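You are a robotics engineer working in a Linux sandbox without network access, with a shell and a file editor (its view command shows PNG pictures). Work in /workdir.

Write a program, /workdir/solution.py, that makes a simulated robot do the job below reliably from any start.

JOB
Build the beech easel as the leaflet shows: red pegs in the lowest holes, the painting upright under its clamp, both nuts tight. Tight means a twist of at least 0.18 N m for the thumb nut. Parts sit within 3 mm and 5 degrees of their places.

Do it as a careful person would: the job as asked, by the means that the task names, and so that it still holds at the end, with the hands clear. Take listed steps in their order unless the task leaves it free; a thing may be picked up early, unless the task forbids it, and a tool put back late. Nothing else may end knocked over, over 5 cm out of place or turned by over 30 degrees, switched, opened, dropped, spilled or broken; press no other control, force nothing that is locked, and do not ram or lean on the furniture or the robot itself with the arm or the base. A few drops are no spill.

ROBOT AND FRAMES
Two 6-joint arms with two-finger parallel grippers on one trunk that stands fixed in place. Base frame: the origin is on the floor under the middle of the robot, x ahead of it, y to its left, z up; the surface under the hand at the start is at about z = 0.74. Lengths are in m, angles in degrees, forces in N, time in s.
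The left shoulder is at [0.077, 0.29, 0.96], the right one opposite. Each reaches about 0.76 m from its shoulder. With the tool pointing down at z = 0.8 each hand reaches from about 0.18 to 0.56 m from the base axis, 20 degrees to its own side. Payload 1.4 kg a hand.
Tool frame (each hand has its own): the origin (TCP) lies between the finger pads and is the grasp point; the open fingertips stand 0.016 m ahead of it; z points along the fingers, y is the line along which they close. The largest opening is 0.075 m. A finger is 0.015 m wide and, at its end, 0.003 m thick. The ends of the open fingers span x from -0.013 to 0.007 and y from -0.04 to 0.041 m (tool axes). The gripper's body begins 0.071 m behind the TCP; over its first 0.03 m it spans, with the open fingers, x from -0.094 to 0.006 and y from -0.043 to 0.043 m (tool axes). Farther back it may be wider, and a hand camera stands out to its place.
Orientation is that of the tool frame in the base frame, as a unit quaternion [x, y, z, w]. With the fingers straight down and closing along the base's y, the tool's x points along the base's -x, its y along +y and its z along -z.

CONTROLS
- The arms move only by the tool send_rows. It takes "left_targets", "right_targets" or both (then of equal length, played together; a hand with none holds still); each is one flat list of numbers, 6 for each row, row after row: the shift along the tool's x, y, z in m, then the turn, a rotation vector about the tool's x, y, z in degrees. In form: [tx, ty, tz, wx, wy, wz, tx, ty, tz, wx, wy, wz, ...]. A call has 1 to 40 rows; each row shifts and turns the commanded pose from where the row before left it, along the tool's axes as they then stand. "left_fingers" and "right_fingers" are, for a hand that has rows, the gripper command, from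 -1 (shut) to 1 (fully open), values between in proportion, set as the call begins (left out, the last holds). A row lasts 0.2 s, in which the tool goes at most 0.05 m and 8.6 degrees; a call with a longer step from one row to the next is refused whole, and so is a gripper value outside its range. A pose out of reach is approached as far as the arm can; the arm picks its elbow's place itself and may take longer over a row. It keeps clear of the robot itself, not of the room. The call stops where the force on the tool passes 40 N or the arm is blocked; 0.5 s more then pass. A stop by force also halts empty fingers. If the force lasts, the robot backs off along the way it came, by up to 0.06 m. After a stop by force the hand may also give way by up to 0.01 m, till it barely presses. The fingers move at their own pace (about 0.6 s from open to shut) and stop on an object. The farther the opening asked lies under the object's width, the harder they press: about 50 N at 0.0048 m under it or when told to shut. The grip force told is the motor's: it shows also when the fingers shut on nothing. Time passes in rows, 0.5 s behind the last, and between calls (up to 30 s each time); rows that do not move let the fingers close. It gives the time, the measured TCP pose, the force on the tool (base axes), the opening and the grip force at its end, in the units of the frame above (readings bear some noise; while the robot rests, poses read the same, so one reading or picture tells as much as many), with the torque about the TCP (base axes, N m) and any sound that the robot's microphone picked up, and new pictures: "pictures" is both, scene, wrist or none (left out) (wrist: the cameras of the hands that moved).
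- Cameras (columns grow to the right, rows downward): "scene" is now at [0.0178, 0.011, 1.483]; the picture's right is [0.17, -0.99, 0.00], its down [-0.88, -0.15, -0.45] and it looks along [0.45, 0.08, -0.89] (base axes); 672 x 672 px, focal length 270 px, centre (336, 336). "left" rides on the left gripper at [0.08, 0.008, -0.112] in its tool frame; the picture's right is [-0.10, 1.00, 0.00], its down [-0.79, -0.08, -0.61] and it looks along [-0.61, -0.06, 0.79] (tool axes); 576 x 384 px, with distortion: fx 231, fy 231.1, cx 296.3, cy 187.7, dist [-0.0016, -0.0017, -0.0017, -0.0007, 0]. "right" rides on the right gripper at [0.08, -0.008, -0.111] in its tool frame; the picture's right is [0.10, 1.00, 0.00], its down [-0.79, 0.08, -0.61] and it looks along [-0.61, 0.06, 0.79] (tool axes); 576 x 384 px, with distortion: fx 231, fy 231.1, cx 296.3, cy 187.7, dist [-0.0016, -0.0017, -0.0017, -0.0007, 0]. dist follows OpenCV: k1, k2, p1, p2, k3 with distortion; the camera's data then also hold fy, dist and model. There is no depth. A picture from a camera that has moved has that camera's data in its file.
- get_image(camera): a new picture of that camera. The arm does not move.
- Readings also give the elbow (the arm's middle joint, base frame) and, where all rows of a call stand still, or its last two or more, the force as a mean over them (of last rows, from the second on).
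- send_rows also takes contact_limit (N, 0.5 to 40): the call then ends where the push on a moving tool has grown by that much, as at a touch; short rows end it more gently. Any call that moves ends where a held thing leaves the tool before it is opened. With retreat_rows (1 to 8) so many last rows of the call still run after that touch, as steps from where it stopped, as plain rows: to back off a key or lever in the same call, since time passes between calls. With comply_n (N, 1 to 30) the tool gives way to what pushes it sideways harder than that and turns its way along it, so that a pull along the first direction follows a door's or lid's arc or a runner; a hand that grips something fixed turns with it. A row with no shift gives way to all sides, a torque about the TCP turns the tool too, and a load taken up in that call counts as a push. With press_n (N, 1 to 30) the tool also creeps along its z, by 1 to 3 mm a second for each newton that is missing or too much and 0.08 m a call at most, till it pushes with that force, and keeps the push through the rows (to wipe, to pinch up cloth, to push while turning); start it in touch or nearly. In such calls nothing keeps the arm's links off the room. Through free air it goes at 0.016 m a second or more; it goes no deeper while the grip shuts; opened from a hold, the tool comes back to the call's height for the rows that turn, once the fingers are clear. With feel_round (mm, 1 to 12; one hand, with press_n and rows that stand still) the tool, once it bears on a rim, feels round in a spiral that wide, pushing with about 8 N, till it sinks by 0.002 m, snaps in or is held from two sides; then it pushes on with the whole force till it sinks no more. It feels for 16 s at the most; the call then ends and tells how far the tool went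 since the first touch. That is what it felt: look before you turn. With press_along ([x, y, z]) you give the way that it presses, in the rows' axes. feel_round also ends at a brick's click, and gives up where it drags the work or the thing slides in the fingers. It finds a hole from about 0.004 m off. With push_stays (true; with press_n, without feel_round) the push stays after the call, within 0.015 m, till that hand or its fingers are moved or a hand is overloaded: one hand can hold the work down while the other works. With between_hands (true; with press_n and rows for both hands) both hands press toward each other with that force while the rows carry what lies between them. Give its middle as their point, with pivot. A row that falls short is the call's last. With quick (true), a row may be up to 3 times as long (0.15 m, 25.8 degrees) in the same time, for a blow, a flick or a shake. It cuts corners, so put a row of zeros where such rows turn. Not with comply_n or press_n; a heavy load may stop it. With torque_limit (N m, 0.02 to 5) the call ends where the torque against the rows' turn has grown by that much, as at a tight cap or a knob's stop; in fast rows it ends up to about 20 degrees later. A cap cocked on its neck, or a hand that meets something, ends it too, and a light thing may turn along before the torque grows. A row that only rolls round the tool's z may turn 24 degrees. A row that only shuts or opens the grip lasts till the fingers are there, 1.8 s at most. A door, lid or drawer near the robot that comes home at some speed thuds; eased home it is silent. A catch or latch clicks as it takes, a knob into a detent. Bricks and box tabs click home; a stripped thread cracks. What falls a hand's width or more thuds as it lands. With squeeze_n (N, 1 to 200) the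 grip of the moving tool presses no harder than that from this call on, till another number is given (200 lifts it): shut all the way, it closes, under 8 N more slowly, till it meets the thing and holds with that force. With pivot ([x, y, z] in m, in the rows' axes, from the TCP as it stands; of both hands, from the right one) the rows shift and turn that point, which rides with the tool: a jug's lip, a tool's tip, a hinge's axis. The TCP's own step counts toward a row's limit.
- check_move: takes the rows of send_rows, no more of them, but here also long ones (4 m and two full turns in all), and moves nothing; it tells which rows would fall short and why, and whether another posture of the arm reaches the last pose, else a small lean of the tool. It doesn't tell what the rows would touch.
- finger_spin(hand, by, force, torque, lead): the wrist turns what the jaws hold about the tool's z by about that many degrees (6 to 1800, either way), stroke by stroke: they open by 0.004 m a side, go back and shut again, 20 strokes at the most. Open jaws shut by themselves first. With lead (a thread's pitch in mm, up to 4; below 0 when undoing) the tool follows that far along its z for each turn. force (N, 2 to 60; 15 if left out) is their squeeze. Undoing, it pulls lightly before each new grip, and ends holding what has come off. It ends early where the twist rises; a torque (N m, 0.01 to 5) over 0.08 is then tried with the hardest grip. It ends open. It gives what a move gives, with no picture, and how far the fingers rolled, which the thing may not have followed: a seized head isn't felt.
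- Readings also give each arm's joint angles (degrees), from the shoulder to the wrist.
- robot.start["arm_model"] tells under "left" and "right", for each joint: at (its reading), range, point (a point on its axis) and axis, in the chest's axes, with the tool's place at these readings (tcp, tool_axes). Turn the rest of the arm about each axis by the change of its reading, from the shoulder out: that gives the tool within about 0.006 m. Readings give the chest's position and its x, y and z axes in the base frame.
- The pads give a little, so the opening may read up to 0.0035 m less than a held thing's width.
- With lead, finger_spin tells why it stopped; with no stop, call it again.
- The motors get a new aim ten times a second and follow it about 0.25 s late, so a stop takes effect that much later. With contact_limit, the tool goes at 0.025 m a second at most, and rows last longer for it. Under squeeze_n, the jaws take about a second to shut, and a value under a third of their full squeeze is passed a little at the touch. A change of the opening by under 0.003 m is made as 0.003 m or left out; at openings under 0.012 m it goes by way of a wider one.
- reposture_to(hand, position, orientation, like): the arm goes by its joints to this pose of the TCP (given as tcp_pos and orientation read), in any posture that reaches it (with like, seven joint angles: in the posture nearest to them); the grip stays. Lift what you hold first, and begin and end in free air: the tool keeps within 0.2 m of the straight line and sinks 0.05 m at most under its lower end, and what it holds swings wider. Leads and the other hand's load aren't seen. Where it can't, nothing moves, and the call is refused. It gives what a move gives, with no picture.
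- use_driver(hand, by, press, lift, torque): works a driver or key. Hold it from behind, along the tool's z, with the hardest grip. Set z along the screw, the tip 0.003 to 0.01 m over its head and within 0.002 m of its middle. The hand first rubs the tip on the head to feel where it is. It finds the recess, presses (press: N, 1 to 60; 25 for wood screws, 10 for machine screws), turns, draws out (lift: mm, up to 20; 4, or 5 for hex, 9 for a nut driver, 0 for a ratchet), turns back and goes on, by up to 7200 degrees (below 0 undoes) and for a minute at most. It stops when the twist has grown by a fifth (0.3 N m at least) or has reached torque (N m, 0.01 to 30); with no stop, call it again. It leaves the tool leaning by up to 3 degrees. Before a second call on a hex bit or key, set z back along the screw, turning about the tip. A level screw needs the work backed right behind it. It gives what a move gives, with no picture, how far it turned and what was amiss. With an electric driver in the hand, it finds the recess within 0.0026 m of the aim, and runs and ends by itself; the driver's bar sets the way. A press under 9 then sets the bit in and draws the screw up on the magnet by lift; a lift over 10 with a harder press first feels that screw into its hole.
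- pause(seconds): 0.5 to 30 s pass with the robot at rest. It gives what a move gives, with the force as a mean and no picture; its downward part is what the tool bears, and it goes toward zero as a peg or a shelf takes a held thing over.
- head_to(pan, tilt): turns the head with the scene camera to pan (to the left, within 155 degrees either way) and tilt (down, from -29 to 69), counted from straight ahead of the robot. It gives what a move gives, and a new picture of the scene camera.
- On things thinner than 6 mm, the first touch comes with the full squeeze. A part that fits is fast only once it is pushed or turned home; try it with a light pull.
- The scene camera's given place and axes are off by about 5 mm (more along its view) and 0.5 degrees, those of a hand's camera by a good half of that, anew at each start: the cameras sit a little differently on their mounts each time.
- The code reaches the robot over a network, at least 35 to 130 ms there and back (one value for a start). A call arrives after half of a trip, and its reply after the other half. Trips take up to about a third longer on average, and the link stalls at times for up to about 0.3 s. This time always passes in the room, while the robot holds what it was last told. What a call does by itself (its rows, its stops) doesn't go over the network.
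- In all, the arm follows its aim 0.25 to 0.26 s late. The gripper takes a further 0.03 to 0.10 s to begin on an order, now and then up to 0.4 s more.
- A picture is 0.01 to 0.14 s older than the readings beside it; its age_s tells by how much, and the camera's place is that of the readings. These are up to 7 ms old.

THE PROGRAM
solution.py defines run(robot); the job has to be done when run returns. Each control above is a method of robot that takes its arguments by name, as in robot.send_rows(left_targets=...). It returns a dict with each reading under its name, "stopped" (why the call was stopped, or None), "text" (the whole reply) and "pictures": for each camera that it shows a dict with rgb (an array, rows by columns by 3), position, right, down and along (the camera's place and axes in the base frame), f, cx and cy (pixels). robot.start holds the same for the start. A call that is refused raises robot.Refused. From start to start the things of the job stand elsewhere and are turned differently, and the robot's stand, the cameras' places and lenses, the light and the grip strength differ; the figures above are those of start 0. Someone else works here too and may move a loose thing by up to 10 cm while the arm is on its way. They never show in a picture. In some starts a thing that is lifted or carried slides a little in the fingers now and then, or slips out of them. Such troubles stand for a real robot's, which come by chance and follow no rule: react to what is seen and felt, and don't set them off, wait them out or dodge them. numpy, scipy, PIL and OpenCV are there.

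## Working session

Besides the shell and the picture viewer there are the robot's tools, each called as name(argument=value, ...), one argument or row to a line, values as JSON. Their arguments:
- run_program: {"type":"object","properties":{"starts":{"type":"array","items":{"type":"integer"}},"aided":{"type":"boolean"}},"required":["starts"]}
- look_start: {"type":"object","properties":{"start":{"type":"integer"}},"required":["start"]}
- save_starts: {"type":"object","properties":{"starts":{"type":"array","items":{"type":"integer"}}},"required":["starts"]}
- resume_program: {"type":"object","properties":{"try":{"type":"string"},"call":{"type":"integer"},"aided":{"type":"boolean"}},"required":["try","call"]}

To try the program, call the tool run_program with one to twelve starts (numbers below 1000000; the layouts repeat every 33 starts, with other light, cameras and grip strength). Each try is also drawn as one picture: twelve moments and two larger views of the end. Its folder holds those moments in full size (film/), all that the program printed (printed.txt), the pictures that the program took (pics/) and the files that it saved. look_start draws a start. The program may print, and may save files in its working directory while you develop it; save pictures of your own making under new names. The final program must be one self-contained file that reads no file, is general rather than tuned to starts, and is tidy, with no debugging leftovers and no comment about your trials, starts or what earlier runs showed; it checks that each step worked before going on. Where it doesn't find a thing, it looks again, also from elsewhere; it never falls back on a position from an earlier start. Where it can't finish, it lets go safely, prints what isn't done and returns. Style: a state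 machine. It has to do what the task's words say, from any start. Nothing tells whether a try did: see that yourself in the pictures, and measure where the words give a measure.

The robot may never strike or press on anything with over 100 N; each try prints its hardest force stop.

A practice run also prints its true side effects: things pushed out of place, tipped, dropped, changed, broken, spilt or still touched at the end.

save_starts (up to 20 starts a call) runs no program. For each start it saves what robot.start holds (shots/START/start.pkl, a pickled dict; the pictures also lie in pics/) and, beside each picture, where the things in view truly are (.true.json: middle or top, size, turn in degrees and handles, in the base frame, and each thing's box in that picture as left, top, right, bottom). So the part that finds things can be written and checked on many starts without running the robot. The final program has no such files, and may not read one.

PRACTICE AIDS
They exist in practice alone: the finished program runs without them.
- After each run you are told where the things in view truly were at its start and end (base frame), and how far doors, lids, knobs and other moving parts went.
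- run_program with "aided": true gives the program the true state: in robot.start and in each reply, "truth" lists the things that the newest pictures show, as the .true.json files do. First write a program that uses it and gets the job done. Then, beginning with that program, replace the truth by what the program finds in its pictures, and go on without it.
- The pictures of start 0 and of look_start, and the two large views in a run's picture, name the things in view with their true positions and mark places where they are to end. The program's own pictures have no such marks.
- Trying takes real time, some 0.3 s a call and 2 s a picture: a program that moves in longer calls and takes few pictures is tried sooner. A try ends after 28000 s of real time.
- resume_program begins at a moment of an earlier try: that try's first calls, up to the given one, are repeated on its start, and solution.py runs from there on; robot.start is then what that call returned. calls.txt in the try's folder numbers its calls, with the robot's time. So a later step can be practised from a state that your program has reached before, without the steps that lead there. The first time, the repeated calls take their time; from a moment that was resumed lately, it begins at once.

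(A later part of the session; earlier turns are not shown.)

```bash
cd /workdir/dev; sed -n 300,326p builder.py; cat planner.py
```

```text
        self.route, self.engaged, self.repeats = list(routes[move.tried[-1]]), False, 0
        back = [at(-easel[:3, :3] @ kind.way_in * distance) for distance in (0.025, 0.012, 0.004)]
        if len(move.tried) > 1:
            return self.look_on if len(move.tried) % 2 else self.align
        if kind.name == 'painting':
            back = [at(easel[:3, :3] @ [0, -0.022, 0.02])] + back
        first = self.stance(easel, self.route[0].corner, self.route[0].steps[0])
        self.look(self.reach(hand, first, [lambda T, step=step: step @ T for step in back]), hand)
        return self.look_on

    def look_on(self):
        """Brings the free hand's camera to where it sees the joint from a second side."""
        move, hand, other, kind = self.move, self.move.hand, OTHER[self.move.hand], self.move.part.kind
        easel, seated = self.planner.easel(), self.holding_at(self.target())
        poses = [self.stance(easel, stage.corner, step) for route in routes_of(kind.name, move.seat)[:4]
                 for stage in route for step in stage.steps]
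        poses += [self.world.tools[hand].pose(), seated, seated @ shift(z=-0.04), at(-easel[:3, :3] @ kind.way_in * kind.entry / 2) @ seated]
        if kind.name == 'nut':
            poses += list(about(self.target()[:3, 3], rz(np.arange(-200, 60, 20))) @ seated)
        busy = np.vstack([whole_arm(hand, q) for q in ik(hand, np.array(poses)) if np.isfinite(q).all()])
        busy = busy[np.unique(np.round(busy / 0.02), axis=0, return_index=True)[1]]
        backs = (0.003, 0.012, 0.02) if kind.name == 'peg' else (0.003,)
        points = np.vstack([apply(easel @ kind.seats[move.seat], kind.mouths - kind.way_in * (kind.entry + back)) for back in backs]
                           + [self.point(kind.mouths / MM + 3 * kind.way_in)])
        goal = self.planner.vantage(other, points, busy, easel[:3, 0] * (kind.name == 'painting'))
        if goal is not None:
            self.look(self.arms.travel(other, self.space(other), goal, pictures='wrist'), other)

# ---------------------------------------------------------------- what to move next, and how

@dataclass
class Move:
    """One part taken by one hand and put in a seat (target in the easel's frame) or on the table.

    The closing fingers turn the part by `swing`. A part that is out of reach is raked nearer instead;
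    one that lies on the wrong side is let go tilted, so that it tips over.
    """
    cost: float
    part: Part
    hand: str
    grasp: Grasps
    slack: tuple
    swing: np.ndarray
    target: np.ndarray
    seat: int = None
    raked: bool = False
    tipped: bool = False
    origin: np.ndarray = None
    watched: bool = False
    misses: int = 0
    retakes: int = 0
    turned: float = 0.0
    loaded: int = 0
    tight: bool = False
    tried: list = field(default_factory=list)
    shunned: list = field(default_factory=list)


def cheapest(moves):
    return min(filter(None, moves), key=lambda move: move.cost, default=None)


def parked(hand):
    side = SIDE[hand]
    return ik(hand, at(SHOULDER[hand] * [1, 1, 0]) @ rz(70 * side) @ shift(0.24, 0, 1.0) @ DOWN)


def lookouts(hand):
    """Joint angles from which a hand's camera sees a good piece of the table."""
    poses = [at(SHOULDER[hand] * [1, 1, 0]) @ rz(azimuth * SIDE[hand]) @ shift(radius, 0, 0.92) @ ry(pitch) @ DOWN
             for radius, pitch in ((0.27, 8), (0.42, -5)) for azimuth in (-45, -15, 15, 40)]
    return ik(hand, np.array(poses))


def best_few(cost, count, within=3.0):
    """Some of the cheap options, the cheapest first."""
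    order = np.argsort(cost)[:(cost < cost.min(initial=1e6) + within).sum()]
    return order[np.unique((np.linspace(0, 1, count) ** 2 * (len(order) - 1)).astype(int))] if len(order) else order


class Planner:
    FOOTPRINT = np.array([[[-100, 100], [-14, 14], [0, 60]], [[-85, 85], [-123, 30], [0, 60]],
                          [[-26, 26], [-169, -123], [0, 60]]]) * MM
    SLACKS = np.array([0.028, 0.016, 0.009])
    ELBOW_ROOM = 0.03
    LIFT = 0.035
    DETOUR, DEAD_END = 1.5, 30.0

    def __init__(self, world):
        self.world, self.site, self.failed = world, None, []

    def easel(self):
        return self.site if self.world.sill.seat is None else self.world.sill.pose()

    def offset(self, hand):
        return self.world.tools[hand].offset()

    def loose(self, kind=None):
        return [part for part in self.world.parts if part.loose() and kind in (None, part.kind)]

    def open_seats(self, kind):
        taken = [part.seat for part in self.world.parts if part.kind is kind]
        return [seat for seat in range(len(kind.seats)) if seat not in taken]

    def obstacles(self, without=()):
        obstacles = Obstacles()
        obstacles.boxes += self.world.furniture.boxes
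        for part in self.world.parts:
            if part.found and part not in without and not isinstance(part.parent, Tool):
                obstacles.add_part(part.kind, part.pose(), part)
        return obstacles

    def obstacles_then(self, kind, without=()):
        """The obstacles as they will be when it is the turn of a kind of part."""
        earlier = ORDER[:ORDER.index(kind)]
        obstacles = self.obstacles([part for part in self.loose() if part.kind in earlier] + list(without))
        for other in earlier:
            for seat in self.open_seats(other):
                obstacles.add_part(other, self.easel() @ other.seats[seat])
        return obstacles

    def room(self, hand, poses, width, obstacles, slacks=SLACKS):
        """The cost of the room that arm and hand have along some ways (n, k, 4, 4), and the best opening."""
        q, other = ik(hand, poses), whole_arm(OTHER[hand], parked(OTHER[hand]))
        cost = np.full((len(slacks), len(poses)), np.inf)
        for k, w in itertools.product(range(len(slacks)), np.unique(width)):
            which = (width == w) & (cost.min(0) > 0.3 * k)
            if which.any():
                space = Space(hand, min(w + slacks[k], FULL_OPENING), obstacles, other=other)
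                room = space.clearance(q[which].reshape(-1, 6), 2.0).reshape(which.sum(), -1).min(1)
                cost[k, which] = room_cost(room) + 0.3 * k
        return cost.min(0), slacks[cost.argmin(0)]

    def ways(self, T, grasps):
        """The tool's poses on the way to a part on the table, at it, and lifted."""
        grip = T @ grasps.poses
        return np.stack([grip @ shift(z=-grasps.overlap - 0.012), grip, shift(z=self.LIFT) @ grip], -3)

    def swings(self, part, grasps):
        """The turns (in its frame) that a part may make as it is gripped, with their costs: none first, then some."""
        kind, T = part.kind, part.pose()
        if kind.round and abs(T[2, 2]) > 0.5:
            yield kind.spins[:, None] @ np.tile(SAME, (len(grasps.cost), 1, 1)), 0.0
            return
        others, balls = self.obstacles([part]), part_balls(kind, 0.02)
        for angles in ([0], [-10, 10], [-20, 20], [-35, 35])[:4 if kind.name == 'peg' else 3]:
            poses = about((T @ grasps.poses)[:, :3, 3], rz(np.array(angles))[:, None]) @ T
            room = others.clearance(carried(poses.reshape(-1, 4, 4), balls)).reshape(poses.shape[:2]) if any(angles) else FAR
            yield inv(T) @ poses, np.where(room > 0.003, angles[-1] / 4, np.inf)

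    def picks(self, part, hand, obstacles):
        """For each grasp of a loose part: its cost, the opening, and how the part swings."""
        T = part.pose()
        grasps = grasps_of(part.kind.name, upward_axis(T))
        for swings, cost in self.swings(part, grasps):
            ways = self.ways(T @ swings, grasps)
            cost, slack = cost + reach_cost(hand, ways, self.offset(hand)), np.zeros(ways.shape[:2])
            which = np.isfinite(cost)
            if which.any():
                room, slack[which] = self.room(hand, ways[which][:, :2], grasps.width[np.nonzero(which)[1]], obstacles)
                cost[which] += room
            for failed_hand, tool in self.failed:
                distance, angle = gap(ways[:, :, 1], tool)
                cost += 2.0 * ((failed_hand == hand) & (distance < 0.015) & (angle < 12))
            if np.isfinite(cost).any():
                break
        best = cost.argmin(0), np.arange(len(grasps.cost))
        return cost[best], slack[best], swings[best]

    def arm_cost(self, kind, seat, hand, easel, poses):
        """How hard it is for an arm to follow the ways (n, k, 4, 4) of some fittings, and one of the routes."""
        ways, offset = easel @ poses, self.offset(hand)
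        tilted = np.min([reach_cost(hand, easel @ (moves @ poses[:, 2:3]), offset) for moves in tilts_of(kind.name, seat)], 0)
        if kind.name == 'nut':
            tilted = np.minimum(tilted, 3)
        return np.maximum(reach_cost(hand, ways, offset), tilted) + span_cost(hand, ways[..., 2, :, :]) * (kind.entry > 0)

    def fits(self, kind, up, seat, hand, obstacles, count=200):
        """The fittings that an arm can do where the easel is, with their costs."""
        fittings, easel = fittings_of(kind.name, up, seat, hand), self.easel()
        cost = fittings.cost + self.arm_cost(kind, seat, hand, easel, fittings.poses)
        room, order = np.full(len(cost), np.inf), np.argsort(cost)[:np.isfinite(cost).sum()]
        for first in range(0, len(order), count):
            which = order[first:first + count]
            width = grasps_of(kind.name, up).width[fittings.grasp[which]]
            room[which] = self.room(hand, easel @ fittings.poses[which], width, obstacles, self.SLACKS[1:])[0]
            if np.isfinite(room).any() or first > 200:
                break
        return fittings, cost + room

    # -------- where the easel is built

    def choose_site(self):
        """Finds where the easel is best built: every seat within easy reach, few loose parts in the way."""
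        x, y, yaw = [a.ravel() for a in np.meshgrid(np.arange(0.25, 0.56, 0.01), np.arange(-0.42, 0.43, 0.02),
                                                    np.arange(0, 360, 10.0))]
        sites = shift(x, y, TABLE_Z) @ rz(yaw) @ shift(y=-POSTS_Y * MM)
        outline = apply(sites, np.vstack([corners(box.ravel()) for box in self.FOOTPRINT]))
        sites = sites[self.world.table_room(outline).min(1) > 0.018]
        fetch = {(kind, hand): self.fetch_cost(kind, hand) for kind in ORDER for hand in HANDS}
        cost = sum(np.minimum(*[self.rough_cost(kind, seat, hand, sites) + fetch[kind, hand] for hand in HANDS])
                   for kind in ORDER for seat in range(len(kind.seats)))
        sites, cost = sites[np.argsort(cost)[:1500]], np.sort(cost)[:1500]
        area = Obstacles().add(SAME, self.FOOTPRINT)
        crowding = sum(0.4 * (area.clearance(carried(inv(sites) @ part.pose(), part_balls(part.kind, 0.03))) < self.ELBOW_ROOM)
                       for part in self.world.parts[1:])
        rated = []
        for k in np.argsort(cost + crowding):
            if all(np.dot(gap(sites[k], site), [30, 0.06]) > 1 for _, site in rated):
                self.site = sites[k]
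                rated.append(((self.site_cost(fetch) + cost[k]) / 2 + crowding[k], self.site))
            if np.isfinite([total for total, _ in rated]).sum() > 5 or len(rated) > 60:
                break
        total, site = min(rated, key=lambda rating: rating[0], default=(np.inf, None))
        self.site = site if np.isfinite(total) else None
        return self.site is not None

    def fetch_cost(self, kind, hand):
        """The cost of having the other hand pass on those parts of a kind that lie too far off."""
        far = [self.picks(part, hand, self.obstacles(self.loose()))[0].min() > 3 for part in self.loose(kind)]
        return np.mean(far) * (4.0 if kind is self.world.sill.kind else 0.5)

    def rough_cost(self, kind, seat, hand, sites):
        """The cost of reaching a seat at many sites, from a table by distance and turn as seen from the shoulder."""
        fittings, shoulder = fittings_of(kind.name, upward_axis(kind.rest), seat, hand), SHOULDER[hand] * [1, 1, 0]
        some = best_few(fittings.cost, 40, 5.0)
        grid = (at(shoulder) @ shift(np.arange(0.16, 0.67, 0.02)[:, None], 0, TABLE_Z) @ rz(np.arange(-180, 181, 10.0))
                @ shift(y=-POSTS_Y * MM))
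        table = (self.arm_cost(kind, seat, hand, grid[:, :, None, None], fittings.poses[some]) + fittings.cost[some]).min(2)
        posts = apply(sites, Y * POSTS_Y * MM) - shoulder
        cells = (norm(posts[:, :2]) - 0.16) / 0.02, (heading(sites[:, :3, 0]) - heading(posts) + 180) % 360 / 10
        return map_coordinates(np.minimum(table, 20), cells, order=1, cval=20)

    def site_cost(self, fetch):
        total = 0.0
        for kind in sorted(ORDER, key=lambda kind: kind.name not in ('peg', 'ledge', 'upright')):
            obstacles = self.obstacles_then(kind, self.loose())
            for seat in range(len(kind.seats)) if np.isfinite(total) else ():
                total += min(self.fits(kind, upward_axis(kind.rest), seat, hand, obstacles, 25)[1].min(initial=np.inf)
                             + fetch[kind, hand] for hand in HANDS)
        return total

    # -------- where the free hand looks on from

    def vantage(self, hand, points, busy, blind):
        """Joint angles from which a hand's camera sees some points well, and from another side than the other does.

        Along `blind`, if that is a direction, the other camera tells nothing.
        """
        world = self.world
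        azimuth, elevation, away, roll = [a.ravel() for a in np.meshgrid(
            np.arange(0, 360, 12.0), (12, 24, 36, 50), (0.17, 0.2, 0.24, 0.29, 0.35, 0.42), (-70, -35, 0, 35, 70))]
        eyes = at(points.mean(0)) @ rz(azimuth) @ rx(90 + elevation) @ shift(z=-away) @ rz(roll) @ rx(-18)
        q = ik(hand, eyes @ inv(world.cameras[hand].local()))
        keep = joint_margin(q - self.offset(hand)) > 5
        q, eyes = q[keep], eyes[keep, :3, 3]
        things = [thing[:2] for thing in world.scenery()]

        def sharpness(eye):
            sight = points - eye
            clear = cast(things, eye, unit(sight))[0] > norm(sight) - 0.002
            on_way = eye + sight[:, None] * np.linspace(0, 1, 12)[:, None]
            clear &= Space.apart(np.pad(on_way, ((0, 0), (0, 0), (0, 1))), limbs) > 0.01
            across = np.eye(3) - 0.98 * unit(sight)[:, :, None] * unit(sight)[:, None]
            return across * (np.where(clear, 1, 0.15) / np.square(norm(sight)))[:, None, None]

        limbs = arm_balls(link_frames(OTHER[hand], world.tools[OTHER[hand]].angles()))
        sighted = np.eye(3) - 0.95 * np.outer(blind, blind)
        first = sighted @ sharpness(world.cameras[OTHER[hand]].pose()[:3, 3]) @ sighted
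        free = Space(hand, world.opening[hand], self.obstacles(), other=busy).clearance(q) > 0.022
        doubt = [np.trace(np.linalg.inv(first + sharpness(eye)), axis1=1, axis2=2).sum()
                 * (1 + (norm(eye - world.cameras[hand].pose()[:3, 3]) < 0.06)) for eye in eyes[free]]
        return q[free][np.argmin(doubt)] if doubt else None

    # -------- the next move

    def next_move(self, kind):
        """The next move toward filling a seat of this kind, or None."""
        for part in filter(self.intrudes, self.loose()):
            move = self.aside(part) or self.unblock(part)
            if move:
                return move
        parts = self.loose(kind)
        for part in filter(Part.overturned, parts):
            move = self.tip(part) or self.unblock(part)
            if move:
                return move
        ideal, balls = min((self.ideal(part) for part in parts), key=lambda option: option[0])
        direct = cheapest(map(self.direct, parts))
        if direct and direct.cost < ideal + 2 * self.DETOUR:
            return direct
        move = cheapest([direct] + [self.aside(part) for part in parts])
        if not move or move.cost > ideal + 4 * self.DETOUR:
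            cleared = self.clear(balls, parts)
            move = cleared or (move if move and move.cost < self.DEAD_END else cheapest(map(self.unblock, parts)) or move)
        return move

    def intrudes(self, part):
        """Whether a loose part lies where the easel is to stand, or so near that it could not be taken later."""
        balls = carried(part.pose()[None], part_balls(part.kind))
        if part is self.world.sill or not self.open_seats(KINDS['upright']):
            return False
        if Obstacles().add(self.easel(), self.FOOTPRINT).clearance(balls)[0] < self.ELBOW_ROOM - 0.01:
            return True
        if Obstacles().add(self.easel(), self.FOOTPRINT + [-0.06, 0.06]).clearance(balls)[0] >= FAR:
            return False
        now, later = self.obstacles([p for p in self.loose() if p is not part]), self.obstacles_then(part.kind, [p for p in self.loose() if p is not part])
        return (all(self.picks(part, hand, later)[0].min() > 4 for hand in HANDS)
                and any(self.picks(part, hand, now)[0].min() < 2.5 for hand in HANDS))

    def ideal(self, part):
        """The least cost of fitting a part if no loose part were in the way, and the room that this takes."""
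        kind, up, best = part.kind, upward_axis(part.pose()), (np.inf, None)
        for hand, seat in itertools.product(HANDS, self.open_seats(kind)):
            fittings, cost = self.fits(kind, up, seat, hand, self.obstacles(self.loose()), 25)
            if cost.min(initial=np.inf) < best[0]:
                best = cost.min(), self.swept(hand, self.easel() @ fittings.poses[cost.argmin()])
        return best

    @staticmethod
    def swept(hand, poses):
        return carried(poses, hand_balls(hand, 0.05)).reshape(-1, 4)

    def clear(self, balls, kept):
        """A move that takes some loose part out of the room that the hand needs."""
        blockers = [] if balls is None else self.obstacles(kept).touched(balls[None], 0.008)
        return cheapest(self.aside(part, balls) for part in blockers if part in self.loose())

    def unblock(self, part):
        """A move that makes a part easier to take: a neighbour is put aside, or it is raked nearer."""
        T, fixed = part.pose(), self.obstacles([other for other in self.loose() if other is not part])
        grasps, moves = grasps_of(part.kind.name, upward_axis(T)), []
        for hand in HANDS:
            cost, _, swings = self.picks(part, hand, fixed)
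            blocked = (self.picks(part, hand, self.obstacles())[0] + grasps.cost).min() > (cost + grasps.cost).min() + 1.5
            for k in best_few(cost + grasps.cost, 3) if blocked and not any(moves) else ():
                moves.append(self.clear(self.swept(hand, self.ways(T @ swings[k], grasps[k])), [part]))
        return cheapest(moves) or self.rake(part)

    def direct(self, part):
        """The cheapest move of a part straight into a seat, or None."""
        kind, up, moves = part.kind, upward_axis(part.pose()), []
        for hand in HANDS:
            pick, slack, swings = self.picks(part, hand, self.obstacles())
            for seat in self.open_seats(kind) if np.isfinite(pick).any() else ():
                fittings, cost = self.fits(kind, up, seat, hand, self.obstacles([part]))
                total = cost + pick[fittings.grasp]
                if np.isfinite(total).any():
                    k = total.argmin()
                    g = fittings.grasp[k]
                    moves.append(Move(total[k], part, hand, grasps_of(kind.name, up)[g], (slack[g], fittings.slack[k]), swings[g],
                                      kind.seats[seat] @ kind.spins[fittings.spin[k]], seat))
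        return cheapest(moves)

    def free_places(self, part, up, avoid=None):
        """Poses on the table where a part could be laid with an axis up, and how crowded each is."""
        kind = part.kind
        x, y, yaw = [a.ravel() for a in np.meshgrid(np.arange(0.22, 0.58, 0.025), np.arange(-0.58, 0.59, 0.025),
                                                    np.arange(0, 360, 90.0 if kind.round and abs(up[2]) == 1 else 20.0))]
        places = shift(x, y) @ rz(yaw) @ resting(kind, up)
        places = places[self.world.table_room(apply(places, corners(np.c_[kind.shape.lo, kind.shape.hi].ravel()))).min(1) > 0.015]
        balls = carried(places, part_balls(kind, 0.025))
        room = self.obstacles([part]).clearance(balls)
        if part is not self.world.sill:
            room = np.minimum(room, Obstacles().add(self.easel(), self.FOOTPRINT).clearance(balls) - self.ELBOW_ROOM + 0.012)
        keep = room > 0.016
        if avoid is not None:
            low = avoid[avoid[:, 2] < TABLE_Z + kind.shape.hi[2] + 0.04]
            low = np.vstack([low[::len(low) // 150 + 1], avoid[:1]])
            keep[keep] = Obstacles().add_part(kind, SAME).clearance(carried(inv(places[keep]), low)) > 0.02
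        return places[keep], np.square(np.maximum(0.038 - room[keep], 0) / 0.016)

    def put_down(self, move):
        """A free place on the table for a held part, away from those that did not work, or None."""
        part, hand = move.part, move.hand
        places, crowding = self.free_places(part, upward_axis(move.origin))
        ways = self.ways(places, move.grasp)
        cost = reach_cost(hand, ways, self.offset(hand)) + crowding + 5 * norm(places[:, :3, 3] - move.origin[:3, 3])
        cost += sum(5.0 * (norm(places[:, :3, 3] - T[:3, 3]) < 0.06) for T in move.shunned)
        some = np.argsort(cost)[:min(150, np.isfinite(cost).sum())]
        if len(some):
            cost = cost[some] + self.room(hand, ways[some], np.full(len(some), move.grasp.width), self.obstacles(), self.SLACKS[1:2])[0]
            return places[some[cost.argmin()]] if np.isfinite(cost).any() else None

    def onward(self, part, places, obstacles):
        """For places on the table and each hand: some ways to take the part from there to a seat, costed by reach."""
        kind, up = part.kind, upward_axis(part.pose())
        grasps, options = grasps_of(kind.name, up), []
        spins = kind.spins[::3] if kind.round else SAME[None]
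        for hand in HANDS:
            by_grasp = np.full(len(grasps.cost), np.inf)
            for seat in self.open_seats(kind):
                fittings, cost = self.fits(kind, up, seat, hand, obstacles, 80)
                np.minimum.at(by_grasp, fittings.grasp, cost)
            some = best_few(by_grasp, 12)
            if len(some):
                ways = self.ways((places[:, None] @ spins)[:, :, None], grasps[some]).reshape(len(places), -1, 3, 4, 4)
                cost = reach_cost(hand, ways, self.offset(hand)) + np.tile(by_grasp[some], len(spins))
                options.append((hand, ways, np.tile(grasps.width[some], len(spins)), cost))
        return options

    def aside(self, part, avoid=None):
        """A move to a free place on the table, costed together with the best move from there into a seat."""
        kind, T = part.kind, part.pose()
        if part.moves >= 5:
            return None
        grasps, (places, crowding) = grasps_of(kind.name, upward_axis(T)), self.free_places(part, upward_axis(T), avoid)
        others, later, lay = self.obstacles([part]), self.obstacles_then(kind, [part]), []
        for hand in HANDS:
            pick, slack, swings = self.picks(part, hand, self.obstacles())
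            some = best_few(pick + grasps.cost, 14)
            if len(some) and len(places):
                cost = reach_cost(hand, self.ways(places[:, None], grasps[some]), self.offset(hand)) + pick[some] + grasps.cost[some]
                lay.append((hand, grasps[some], slack[some], swings[some], 0.3 * cost))
        there = np.min([cost.min(1) for *_, cost in lay] + [np.full(len(places), np.inf)], 0)
        keep = np.nonzero(np.isfinite(there))[0]
        if not len(keep):
            return None
        places, there = places[keep], there[keep]
        toll = self.DETOUR * (1 + part.moves) + crowding[keep] + norm(places[:, :3, 3] - T[:3, 3])
        onward = self.onward(part, places, later)
        halfway = self.DEAD_END + 30 * norm(places[:, :2, 3] - [0.38, self.easel()[1, 3] / 2])
        hope = toll + there + np.min([cost.min(1) for *_, cost in onward] + [halfway], 0)
        best = None
        for n, i in enumerate(np.argsort(hope)[:300]):
            if best and (best.cost < hope[i] + 0.5 or n > 40 and best.cost < self.DEAD_END):
                break
            then = halfway[i]
            for hand, ways, width, cost in onward:
                which = np.isfinite(cost[i])
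                if which.any():
                    then = min(then, (cost[i, which] + self.room(hand, ways[i, which], width[which], later)[0]).min())
            for hand, chosen, slack, swings, cost in lay:
                which = np.nonzero(np.isfinite(cost[keep[i]]))[0]
                if len(which) and toll[i] + there[i] + then < (best.cost if best else np.inf):
                    room, release = self.room(hand, self.ways(places[i], chosen[which]), chosen.width[which], others, self.SLACKS[1:])
                    total = toll[i] + cost[keep[i], which] + room + then
                    k, g = total.argmin(), which[total.argmin()]
                    if np.isfinite(total[k]):
                        best = cheapest([best, Move(total[k], part, hand, chosen[g], (slack[g], release[k]), swings[g], places[i])])
        return best

    def tip(self, part):
        """A move that gives an overturned part a quarter turn toward its usual way up, or None."""
        kind, T, moves = part.kind, part.pose(), []
        up, usual = np.array(upward_axis(T)), np.array(upward_axis(kind.rest))
        grasps, others = grasps_of(kind.name, tuple(up)), self.obstacles([part])
        goals = [usual] if up @ usual == 0 else [np.array(way) for way in ways_up(kind) if up @ way == 0]
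        picks = {hand: self.picks(part, hand, self.obstacles()) for hand in HANDS}
        for goal, tilt in itertools.product(goals, (0, 10, 20) if kind.round else (0, 28)):
            places, crowding = self.free_places(part, unit(goal + up * math.tan(math.radians(tilt))))
            toll = crowding + norm(places[:, :3, 3] - T[:3, 3]) + 4 * norm(places[:, :2, 3] - [0.38, T[1, 3] / 2])
            for (hand, (pick, slack, swings)), height in itertools.product(picks.items(), (0.002, 0.007, 0.012, 0.018)):
                some = np.nonzero(np.isfinite(pick))[0]
                if len(some) and len(places) and part.moves < 8:
                    room = hand_room(hand, shift(z=height) @ places[0] @ grasps.poses[some], grasps.width[some], Obstacles())[0]
                    first = room_cost(room) + pick[some] + 0.3 * grasps.cost[some] + height / 0.004 + tilt / 30
                    some, first = some[best_few(first, 10)], first[best_few(first, 10)]
                    ways = self.ways(shift(z=height) @ places[:, None], grasps[some])
                    cost = reach_cost(hand, ways, self.offset(hand)) + first + toll[:, None]
                    i, k = np.unravel_index(np.argsort(cost, None)[:min(40, np.isfinite(cost).sum())], cost.shape)
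                    if len(i):
                        cost = cost[i, k] + self.room(hand, ways[i, k], grasps.width[some[k]], others, self.SLACKS[2:])[0]
                        place, g = shift(z=height) @ places[i[cost.argmin()]], some[k[cost.argmin()]]
                        move = Move(cost.min(), part, hand, grasps[g], (slack[g], self.SLACKS[2]), swings[g], place, tipped=True)
                        moves += [move] * int(cost.min() < np.inf)
        return cheapest(moves)

    def rake(self, part):
        """A move that lays the shut fingers over a lying part and draws it nearer, or None."""
        T, shape, moves = part.pose(), part.kind.shape, []
        flat = at(part.middle() * [1, 1, 0]) @ rz(heading(T[:3, int(abs(T[2, 0]) > 0.7)]))
        others, balls = self.obstacles([part]), part_balls(part.kind, 0.02)
        pitch, roll = [a.ravel() for a in np.meshgrid((20, 30, 38, 45, 50), (0, -60, 60, -90, 90))]
        for hand, axes, pull in itertools.product(HANDS, flat @ rz(np.arange(0, 360, 90)), (0.05, 0.09)):
            away, back = flat[:2, 3] - SHOULDER[hand][:2], at(-pull * axes[:3, 0])
            far, half, top = apply(inv(axes) @ T, corners(np.c_[shape.lo, shape.hi].ravel())).max(0)
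            gain = norm(away) - norm(away + back[:2, 3])
            if gain < 0.4 * pull or top > TABLE_Z + 0.04 or part.moves >= 5:
                continue
            blocked = others.clearance(carried(line(T, back @ T, 0.01), balls)).min() < 0.003
            for reach, toll in ((far + 0.014, 0), (far + 0.006, 1), (0.0, 3))[:3 if far > 0.02 else 2]:
                tip = at(apply(axes, (reach, 0, top + 0.004))) @ rz(heading(away))
                tools = tip @ ry(-pitch) @ DOWN @ rz(roll) @ shift(z=-0.016)
                ways = np.stack([tools @ shift(z=-0.02), shift(z=-0.008) @ tools, back @ tools], 1)
                cost = 0.3 * reach_cost(hand, ways, self.offset(hand)) + pitch / 25 + toll + 5 * blocked - 40 * gain + 0.05 / half
                which = np.nonzero(np.isfinite(cost))[0]
                if len(which):
                    cost = cost[which] + self.room(hand, ways[which], np.zeros(len(which)), others, np.zeros(1))[0]
                    grasp = Grasps(inv(T) @ tools[which[cost.argmin()]], 0.0, 0.008, 0.0)
                    moves += [Move(cost.min(), part, hand, grasp, (0, 0), SAME, back @ T, raked=True)] * int(cost.min() < np.inf)
        return cheapest(moves)
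```

```bash
cd /workdir/dev; cat arms.py space.py
```

```text
# ---------------------------------------------------------------- moving the arms
# Moves are planned in true joint angles. The aim that is sent leads each joint by what its friction holds it back.

def eased(count):
    share = np.arange(1, count + 1) / count
    return share - 0.8 * np.sin(2 * math.pi * share) / (2 * math.pi)


def within(axes, shift_mm, turn_degrees):
    """A tolerance along and about the axes of a pose."""
    return np.kron(np.eye(2), axes[:3, :3].T) / spread(shift_mm, turn_degrees)[:, None]


class Arms:
    ROW = np.array([0.046, 8.0])
    SAG = np.array([0.0, -0.13, -0.17, 0.0, 0.0, 0.0])
    SCATTER = np.array([0.11, 0.28, 0.24, 0.11, 0.08, 0.08])
    LEAST_STEP = np.array([0.18, 0.5, 0.4, 0.13, 0.11, 0.11])
    STIFFNESS = np.array([50.0, 60.0, 80.0, 20.0, 10.0, 10.0])

    def __init__(self, robot, world):
        self.robot, self.world = robot, world
        self.aim = {hand: world.tools[hand].readings for hand in HANDS}
        self.learned = {hand: np.zeros((2, 6)) for hand in HANDS}

    def call(self, control, **arguments):
        try:
            reply = getattr(self.robot, control)(**arguments)
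        except self.robot.Refused as refusal:
            raise Trouble(f'{control} was refused: {refusal}') from refusal
        self.world.read(reply)
        return reply

    def readings(self, hand):
        return self.world.tools[hand].readings

    def send(self, hand, aims, opening=None, pictures='none', **options):
        """Plays aims (in the readings' angles) as rows and gives the last reply."""
        poses = [fk(hand, self.aim[hand])]
        for aim in np.clip(aims, LIMITS[:, 0] + 0.7, LIMITS[:, 1] - 0.7):
            for count in itertools.count(1):
                P = fk(hand, np.linspace(self.aim[hand], aim, count + 1))
                if (np.transpose(gap(P[:-1], P[1:])) <= self.ROW).all():
                    break
            poses += list(P[1:])
            self.aim[hand] = aim
        rows = twist(np.array(poses[:-1]), np.array(poses[1:])) * np.repeat([1, math.degrees(1)], 3)
        if opening is not None:
            options[hand + '_fingers'] = float(np.clip(2 * opening / FULL_OPENING - 1, -1, 1))
        for first in range(0, len(rows), 40):
            options[hand + '_targets'] = np.round(rows[first:first + 40], 9).ravel().tolist()
            reply = self.call('send_rows', pictures=pictures if first + 40 >= len(rows) else 'none', **options)
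            if reply['stopped'] or 'out of reach' in reply['text']:
                self.aim[hand] = self.readings(hand)
                raise Trouble(f'the {hand} arm stopped: {reply["stopped"] or "out of reach"}')
        return reply

    @staticmethod
    def friction(q):
        return np.array([0.5, 1.15 + 0.96 * math.sin(math.radians(q[1])), 1.05, 1.22, 1.14, 0.82])

    def lead(self, hand, way):
        """The aims that take the joints through true angles; where they end, and which way each moved last."""
        way = np.asarray(way) - self.world.tools[hand].offset()
        if not np.isfinite(way).all():
            raise Trouble(f'the {hand} arm cannot reach there')
        place, sense, aims = self.readings(hand), np.zeros(6, int), []
        self.learned[hand] *= math.exp(-norm(way[-1] - place) / 80)
        for q in way:
            moves = np.abs(q - place) > 0.1
            sense, place = np.where(moves, np.sign(q - place).astype(int), sense), np.where(moves, q, place)
            aims.append(place + self.SAG + sense * (self.friction(q) + self.learned[hand][sense.clip(0), range(6)]))
        return aims, place, sense

    def follow(self, hand, way, rest=2, learn=True, **options):
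        """Goes through true joint angles, one set a row, and rests there."""
        start, learned, (aims, place, sense) = self.readings(hand), self.learned[hand], self.lead(hand, way)
        reply = self.send(hand, aims + [aims[-1]] * rest + [place + self.SAG], **options)
        if learn:
            short = sense * (place - self.readings(hand))
            learned[sense.clip(0), range(6)] += np.where(np.abs(self.readings(hand) - start) > 0.15, 0.6, 0.4) * short
            np.clip(learned, -0.5 * self.friction(place), 0.8 * self.friction(place), out=learned)
        return reply

    def levers(self, hand, point):
        """What one degree of each joint does at a point that rides with the tool, as twists (6x6)."""
        J = joint_twists(hand, self.world.tools[hand].angles())
        J[:3] += np.cross(J[3:].T, point).T
        return J * math.radians(1)

    def nudge(self, hand, pose, tolerance, point):
        """The small move of a few joints that best brings the tool to a pose, or None if there is no gain.

        The tolerance is a matrix that turns an error (a twist about the point, in the base's axes) into a cost.
        """
        tool = self.world.tools[hand]
        J = tolerance @ self.levers(hand, point)
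        wanted = tolerance @ twist(SAME, inv(at(point)) @ pose @ inv(tool.pose()) @ at(point))
        options = [(wanted @ wanted - 1.0, None)]
        for count in range(1, 7):
            for joints in map(list, itertools.combinations(range(6), count)):
                change = np.zeros(6)
                change[joints] = np.linalg.lstsq(J[:, joints], wanted, rcond=None)[0]
                change = np.sign(change) * np.maximum(np.abs(change), self.LEAST_STEP)
                cost = np.square(J @ change - wanted).sum() + np.square(J * self.SCATTER)[:, joints].sum()
                options.append((cost, change))
        return min(options, key=lambda option: option[0])[1]

    def settle(self, hand, pose, tolerance, point=None, tries=4, **options):
        """Nudges the tool toward a pose until it is near enough, or so many times."""
        tool = self.world.tools[hand]
        for _ in range(tries):
            if gap(tool.pose(), pose)[1] > 3.5:
                self.glide(hand, pose, stride=0.003, swing=1.2, learn=False, **options)
                continue
            change = self.nudge(hand, pose, tolerance, pose[:3, 3] if point is None else point)
            if change is None:
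                break
            count = math.ceil(np.abs(change).max() / 0.8)
            self.follow(hand, tool.angles() + np.outer(steps(0, count, 1)[1:] / count, change), rest=3, **options)

    def dip(self, hand, point, depth, **options):
        """Lowers a point that rides with the tool by turning the shoulder alone."""
        change = np.eye(6)[1] * -depth / self.levers(hand, point)[2, 1]
        way = self.world.tools[hand].angles() + np.outer(steps(0, 1, 0.2)[1:], change)
        return self.follow(hand, way, rest=3, learn=False, **options)

    def glide(self, hand, *poses, stride=0.02, swing=6.0, **options):
        """Goes straight through true tool poses."""
        ends = (self.world.tools[hand].pose(),) + poses
        return self.follow(hand, ik(hand, np.vstack([line(A, B, stride, swing) for A, B in zip(ends, ends[1:])])), **options)

    def beyond(self, hand, q, force, point=None):
        """By how much the joints have to aim beyond their places to push with a force at a point or the TCP."""
        point = fk(hand, q)[:3, 3] if point is None else point
        return np.degrees(np.r_[force, np.cross(point, force)] @ joint_twists(hand, q) / self.STIFFNESS)

    def lean(self, hand, pose, point, force, **options):
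        """Goes straight to a pose and on by as much as it takes to push with a force at a point."""
        tool = self.world.tools[hand]
        way = ik(hand, line(tool.pose(), pose, min(max(gap(tool.pose(), pose)[0] / 4, 0.001), 0.005), 1.0))
        return self.follow(hand, way + self.beyond(hand, tool.angles(), force, point) * eased(len(way))[:, None], learn=False, **options)

    def wipe(self, hand, way, point, press, along, beyond_goal):
        """Goes a way while bearing on a rim, then pushes along it ever harder until the point is at its goal.

        If the point has not dropped by then, the shoulder sinks while the other joints keep pushing.
        """
        q, down = way[-1], -np.sign(self.levers(hand, point)[2, 1])
        bearing = self.beyond(hand, q, -press * UP, point)
        self.send(hand, self.lead(hand, way)[0] + bearing * np.minimum(np.arange(len(way)) / 4, 1)[:, None])
        for _ in range(9):
            if beyond_goal() @ along > -0.5 * MM:
                break
            self.send(hand, [self.aim[hand] + self.beyond(hand, q, 0.8 * along, point)])
        if beyond_goal()[2] > -2.5 * MM:
            sunk = self.readings(hand) + self.SAG + bearing + down * (self.friction(q) + 0.2)
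            self.send(hand, np.linspace(self.aim[hand], np.where(np.arange(6) == 1, sunk, self.aim[hand]), 4)[1:])

    def travel(self, hand, space, goal, **options):
        """Goes round the obstacles to true joint angles."""
        tool = self.world.tools[hand]
        path = space.path(tool.angles(), goal, tool.offset()) if np.isfinite(goal).all() else None
        if path is None:
            raise Trouble(f'no free way for the {hand} arm')
        way = []
        for a, b in zip(path, path[1:]):
            P = fk(hand, np.linspace(a, b, 11))
            length = np.sum(gap(P[:-1], P[1:]), axis=1) / self.ROW
            way += list(a + (b - a) * eased(int(1.8 * length.max()) + 2)[:, None])
        return self.follow(hand, way, **options)

    def relax(self, hand, **options):
        """Stops pushing: the aim comes back to where the joints are."""
        return self.send(hand, np.linspace(self.aim[hand], self.readings(hand) + self.SAG, 4)[1:], **options)

    def grip(self, hand, opening, **options):
        return self.send(hand, [self.aim[hand]] * 2, opening, **options)

    def rebase(self, hand):
        """Makes the aim exactly known again, unless the arms are too close together for that."""
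        aim = self.readings(hand) + self.SAG
        T = fk(hand, aim)
        with contextlib.suppress(Trouble):
            self.call('reposture_to', hand=hand, position=T[:3, 3].tolist(),
                      orientation=Rotation.from_matrix(T[:3, :3]).as_quat().tolist(), like=np.insert(aim, 2, 0).tolist())
            self.aim[hand] = aim

# ---------------------------------------------------------------- room to move
# The robot and what it carries are balls (x, y, z, radius); obstacles are boxes.

FAR = 0.05
ROBOT_BOXES = [(-80, 165, -410, 410, 820, 890), (-50, 50, -50, 50, 890, 1600)]


def steps(a, b, stride):
    return np.linspace(a, b, max(2, math.ceil(abs(b - a) / stride) + 1))


def finger_balls():
    balls = []
    for z in np.r_[16, 11, 6, 0:-67:-7.3]:
        back, outside = [np.interp(-z, -FINGER_Z, side) for side in (FINGER_BACK, FINGER_OUTSIDE)]
        radius = float(np.clip(-z / 15, 0, 2))
        balls += [(x, y, z, radius) for x in steps(back, FINGER_FRONT, 9) for y in (0, outside)]
        balls += [(x, outside / 2, z, radius) for x in (back, FINGER_FRONT) if outside > 10]
    return np.array(balls) * MM


def palm_balls(hand):
    balls = [(x, y, -74, 13) for x in steps(-83, -5, 12) for y in steps(-32, 32, 12)]
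    balls += [(-80, 0, -94, 20), (86, 8 * SIDE[hand], -119, 20)] + [(-44, 0, z, 33) for z in (-100, -122, -144, -166)]
    return np.array(balls + [(x, 8 * SIDE[hand], -125, 8) for x in steps(-15, 70, 9)]) * MM


FINGER_BALLS = finger_balls()
PALM_BALLS = {hand: palm_balls(hand) for hand in HANDS}
LINK_BALLS = {0: np.array([(0, 0, z, 0.042) for z in steps(0.1, 0.22, 0.04)] + [(0, 0, 0.264, 0.06)]),
              1: np.array([(-0.06, 0, z, 0.04) for z in steps(0.02, 0.245, 0.035)]),
              2: np.array([(-0.06, 0, 0.074, 0.042), (-0.05, 0, 0.03, 0.036)])}


def hand_balls(hand, opening):
    finger = FINGER_BALLS + [0, opening / 2, 0, 0]
    return np.vstack([finger, finger * [1, -1, 1, 1], PALM_BALLS[hand]])


def part_balls(kind, stride=0.009):
    """Points along the edges of a part's bulk."""
    points = []
    for box in kind.bulk:
        for k in range(3):
            points += list(itertools.product(*[steps(*box[i], stride) if i == k else box[i] for i in range(3)]))
    return np.pad(np.array(points), ((0, 0), (0, 1)))


def carried(T, balls):
    centres = apply(T, balls[:, :3])
    return np.concatenate([centres, np.broadcast_to(balls[:, 3:], centres.shape[:-1] + (1,))], -1)


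def arm_balls(frames):
    return np.concatenate([carried(frames[k], balls) for k, balls in LINK_BALLS.items()], -2)


def whole_arm(hand, q):
    frames = link_frames(hand, q)
    return np.vstack([carried(frames[-1], hand_balls(hand, FULL_OPENING)[::5]), arm_balls(frames)])


class Obstacles:
    """Boxes, each with its owner."""

    def __init__(self):
        self.boxes = []

    def add(self, T, bulk, owner=None, round=False):
        for box in bulk:
            centre, half = T @ at(box.mean(1)), (box[:, 1] - box[:, 0]) / 2
            reach = np.abs(centre[:3, :3]) @ half + FAR
            self.boxes.append((inv(centre), half, round, centre[:3, 3] - reach, centre[:3, 3] + reach, owner))
        return self

    def add_part(self, kind, T, owner=None):
        return self.add(T, kind.bulk, owner, kind.round)

    def distances(self, balls):
        """For a stack of sets of balls, the distance of each set from each box, up to FAR."""
        result = np.full((len(balls), len(self.boxes)), FAR)
        columns = np.ascontiguousarray(np.moveaxis(balls, -1, 0), np.float32)
        low, high = (columns[:3] - columns[3]).min(2).T, (columns[:3] + columns[3]).max(2).T
        for k, (into, half, round, box_low, box_high, _) in enumerate(self.boxes):
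            near = np.nonzero(((low < box_high) & (high > box_low)).all(1))[0]
            if len(near):
                some = columns[:, near].reshape(4, -1)
                p = np.abs(np.float32(into[:3, :3]) @ some[:3] + np.float32(into[:3, 3:]))
                if round:
                    p[0], p[1] = np.hypot(p[0], p[1]), 0
                p -= np.float32(half[:, None])
                inside = np.minimum(np.maximum(np.maximum(p[0], p[1]), p[2]), 0)
                outside = np.sqrt(np.square(np.maximum(p, 0)).sum(0))
                result[near, k] = np.minimum((inside + outside - some[3]).reshape(len(near), -1).min(1), FAR)
        return result

    def clearance(self, balls):
        return self.distances(balls).min(1, initial=FAR)

    def touched(self, balls, margin):
        near = self.distances(balls).min(0) < margin
        return list(dict.fromkeys(box[-1] for box, hit in zip(self.boxes, near) if hit))


ROBOT = Obstacles().add(SAME, np.array(ROBOT_BOXES).reshape(-1, 3, 2) * MM + np.array([-0.008, 0.008]))


def over_table(balls, table_z=TABLE_Z):
    return (balls[..., 2] - balls[..., 3]).min(-1) - table_z


class Space:
    """How much room one arm has, with a given grip and load, among obstacles and beside the other arm."""

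    def __init__(self, hand, opening, obstacles, load=None, other=None):
        self.hand, self.obstacles, self.other = hand, obstacles, other
        self.balls = hand_balls(hand, opening)
        if load is not None:
            self.balls = np.vstack([self.balls, load])

    def bodies(self, q):
        frames = link_frames(self.hand, q)
        return carried(frames[-1], self.balls), arm_balls(frames)

    def clearance(self, q, table_weight=1.0):
        if len(q) > 200:
            return np.concatenate([self.clearance(q[i:i + 200], table_weight) for i in range(0, len(q), 200)])
        hand, arm = self.bodies(q)
        room = [over_table(hand) * table_weight] + [o.clearance(balls) for o in (self.obstacles, ROBOT) for balls in (hand, arm)]
        coarse = np.concatenate([hand[:, ::4], hand[:, 2 * len(FINGER_BALLS):][:, :len(PALM_BALLS[self.hand])], arm], 1)
        room.append(self.apart(coarse[:, :-arm.shape[1]], np.array([[*SHOULDER[self.hand], 0.09]])))
        if self.other is not None:
            room.append(self.apart(coarse, self.other) - 0.015)
        return np.min(room, 0)

    @staticmethod
    def apart(balls, others):
        square = (np.square(balls[..., :3]).sum(-1)[..., None] + np.square(others[:, :3]).sum(-1)
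                  - 2 * balls[..., :3] @ others[:, :3].T)
        return (np.sqrt(np.maximum(square, 0)) - balls[..., 3:] - others[:, 3]).min((1, 2))

    def path(self, start, goal, offset):
        """Joint waypoints from start to goal that keep well clear, or None."""
        ends = np.array([start, goal])
        room_at_ends = np.minimum(self.clearance(ends), 0.03) - 0.002
        weight = np.array([1.3, 1.3, 1.0, 0.7, 0.6, 0.4])
        low, high = np.maximum(ends.min(0) - 45, LIMITS[:, 0] + offset + [0, 0, 8, 3, 14, 3]), \
            np.minimum(ends.max(0) + 45, LIMITS[:, 1] + offset - [0, 0, 3, 3, 14, 3])
        random = np.random.default_rng(0)

        def free_share(a, b, wanted):
            share = np.linspace(0, 1, int(norm((b - a) * weight) / 2.0) + 2)[1:]
            q = a + (b - a) * share[:, None]
            needed = (room_at_ends + 0.0012 * np.maximum(norm((q[:, None] - ends) * weight) - 3, 0)).min(1)
            blocked = np.nonzero(self.clearance(q) < np.minimum(needed, wanted))[0]
            return 1.0 if not len(blocked) else 0.0 if blocked[0] < 2 else share[blocked[0] - 2]

        def extend(tree, target, wanted):
            nearest = min(tree, key=lambda way: norm((way[-1] - target) * weight))
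            share = free_share(nearest[-1], target, wanted)
            if share > 0:
                tree.append(nearest + [nearest[-1] + (target - nearest[-1]) * share])
            return share

        def shorten(way, wanted):
            for _ in range(30 if len(way) > 2 else 0):
                i, j = sorted(random.integers(0, len(way) - 1, 2))
                a, b = [way[k] + (way[k + 1] - way[k]) * random.uniform() for k in (i, j)]
                if i < j and free_share(a, b, wanted) == 1:
                    way = way[:i + 1] + [a, b] + way[j + 1:]
            kept = [0]
            while kept[-1] < len(way) - 1:
                kept.append(next((j for j in range(len(way) - 1, kept[-1] + 1, -1)
                                  if free_share(way[kept[-1]], way[j], wanted) == 1), kept[-1] + 1))
            return [way[k] for k in kept]

        for wanted, tries in ((0.028, 150), (0.014, 400)):
            trees = [[start]], [[goal]]
            if free_share(start, goal, wanted) == 1:
                return [start, goal]
            for n in range(tries):
                one, two = trees[n % 2], trees[1 - n % 2]
                target = random.uniform(low, high)
                if n % 4 < 2:
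                    target = np.clip(one[random.integers(len(one))][-1] + random.normal(0, 12, 6), low, high)
                if extend(one, target, wanted) > 0 and extend(two, one[-1][-1], wanted) == 1:
                    return shorten(trees[0][-1] + trees[1][-1][-2::-1], wanted)
        return None
```

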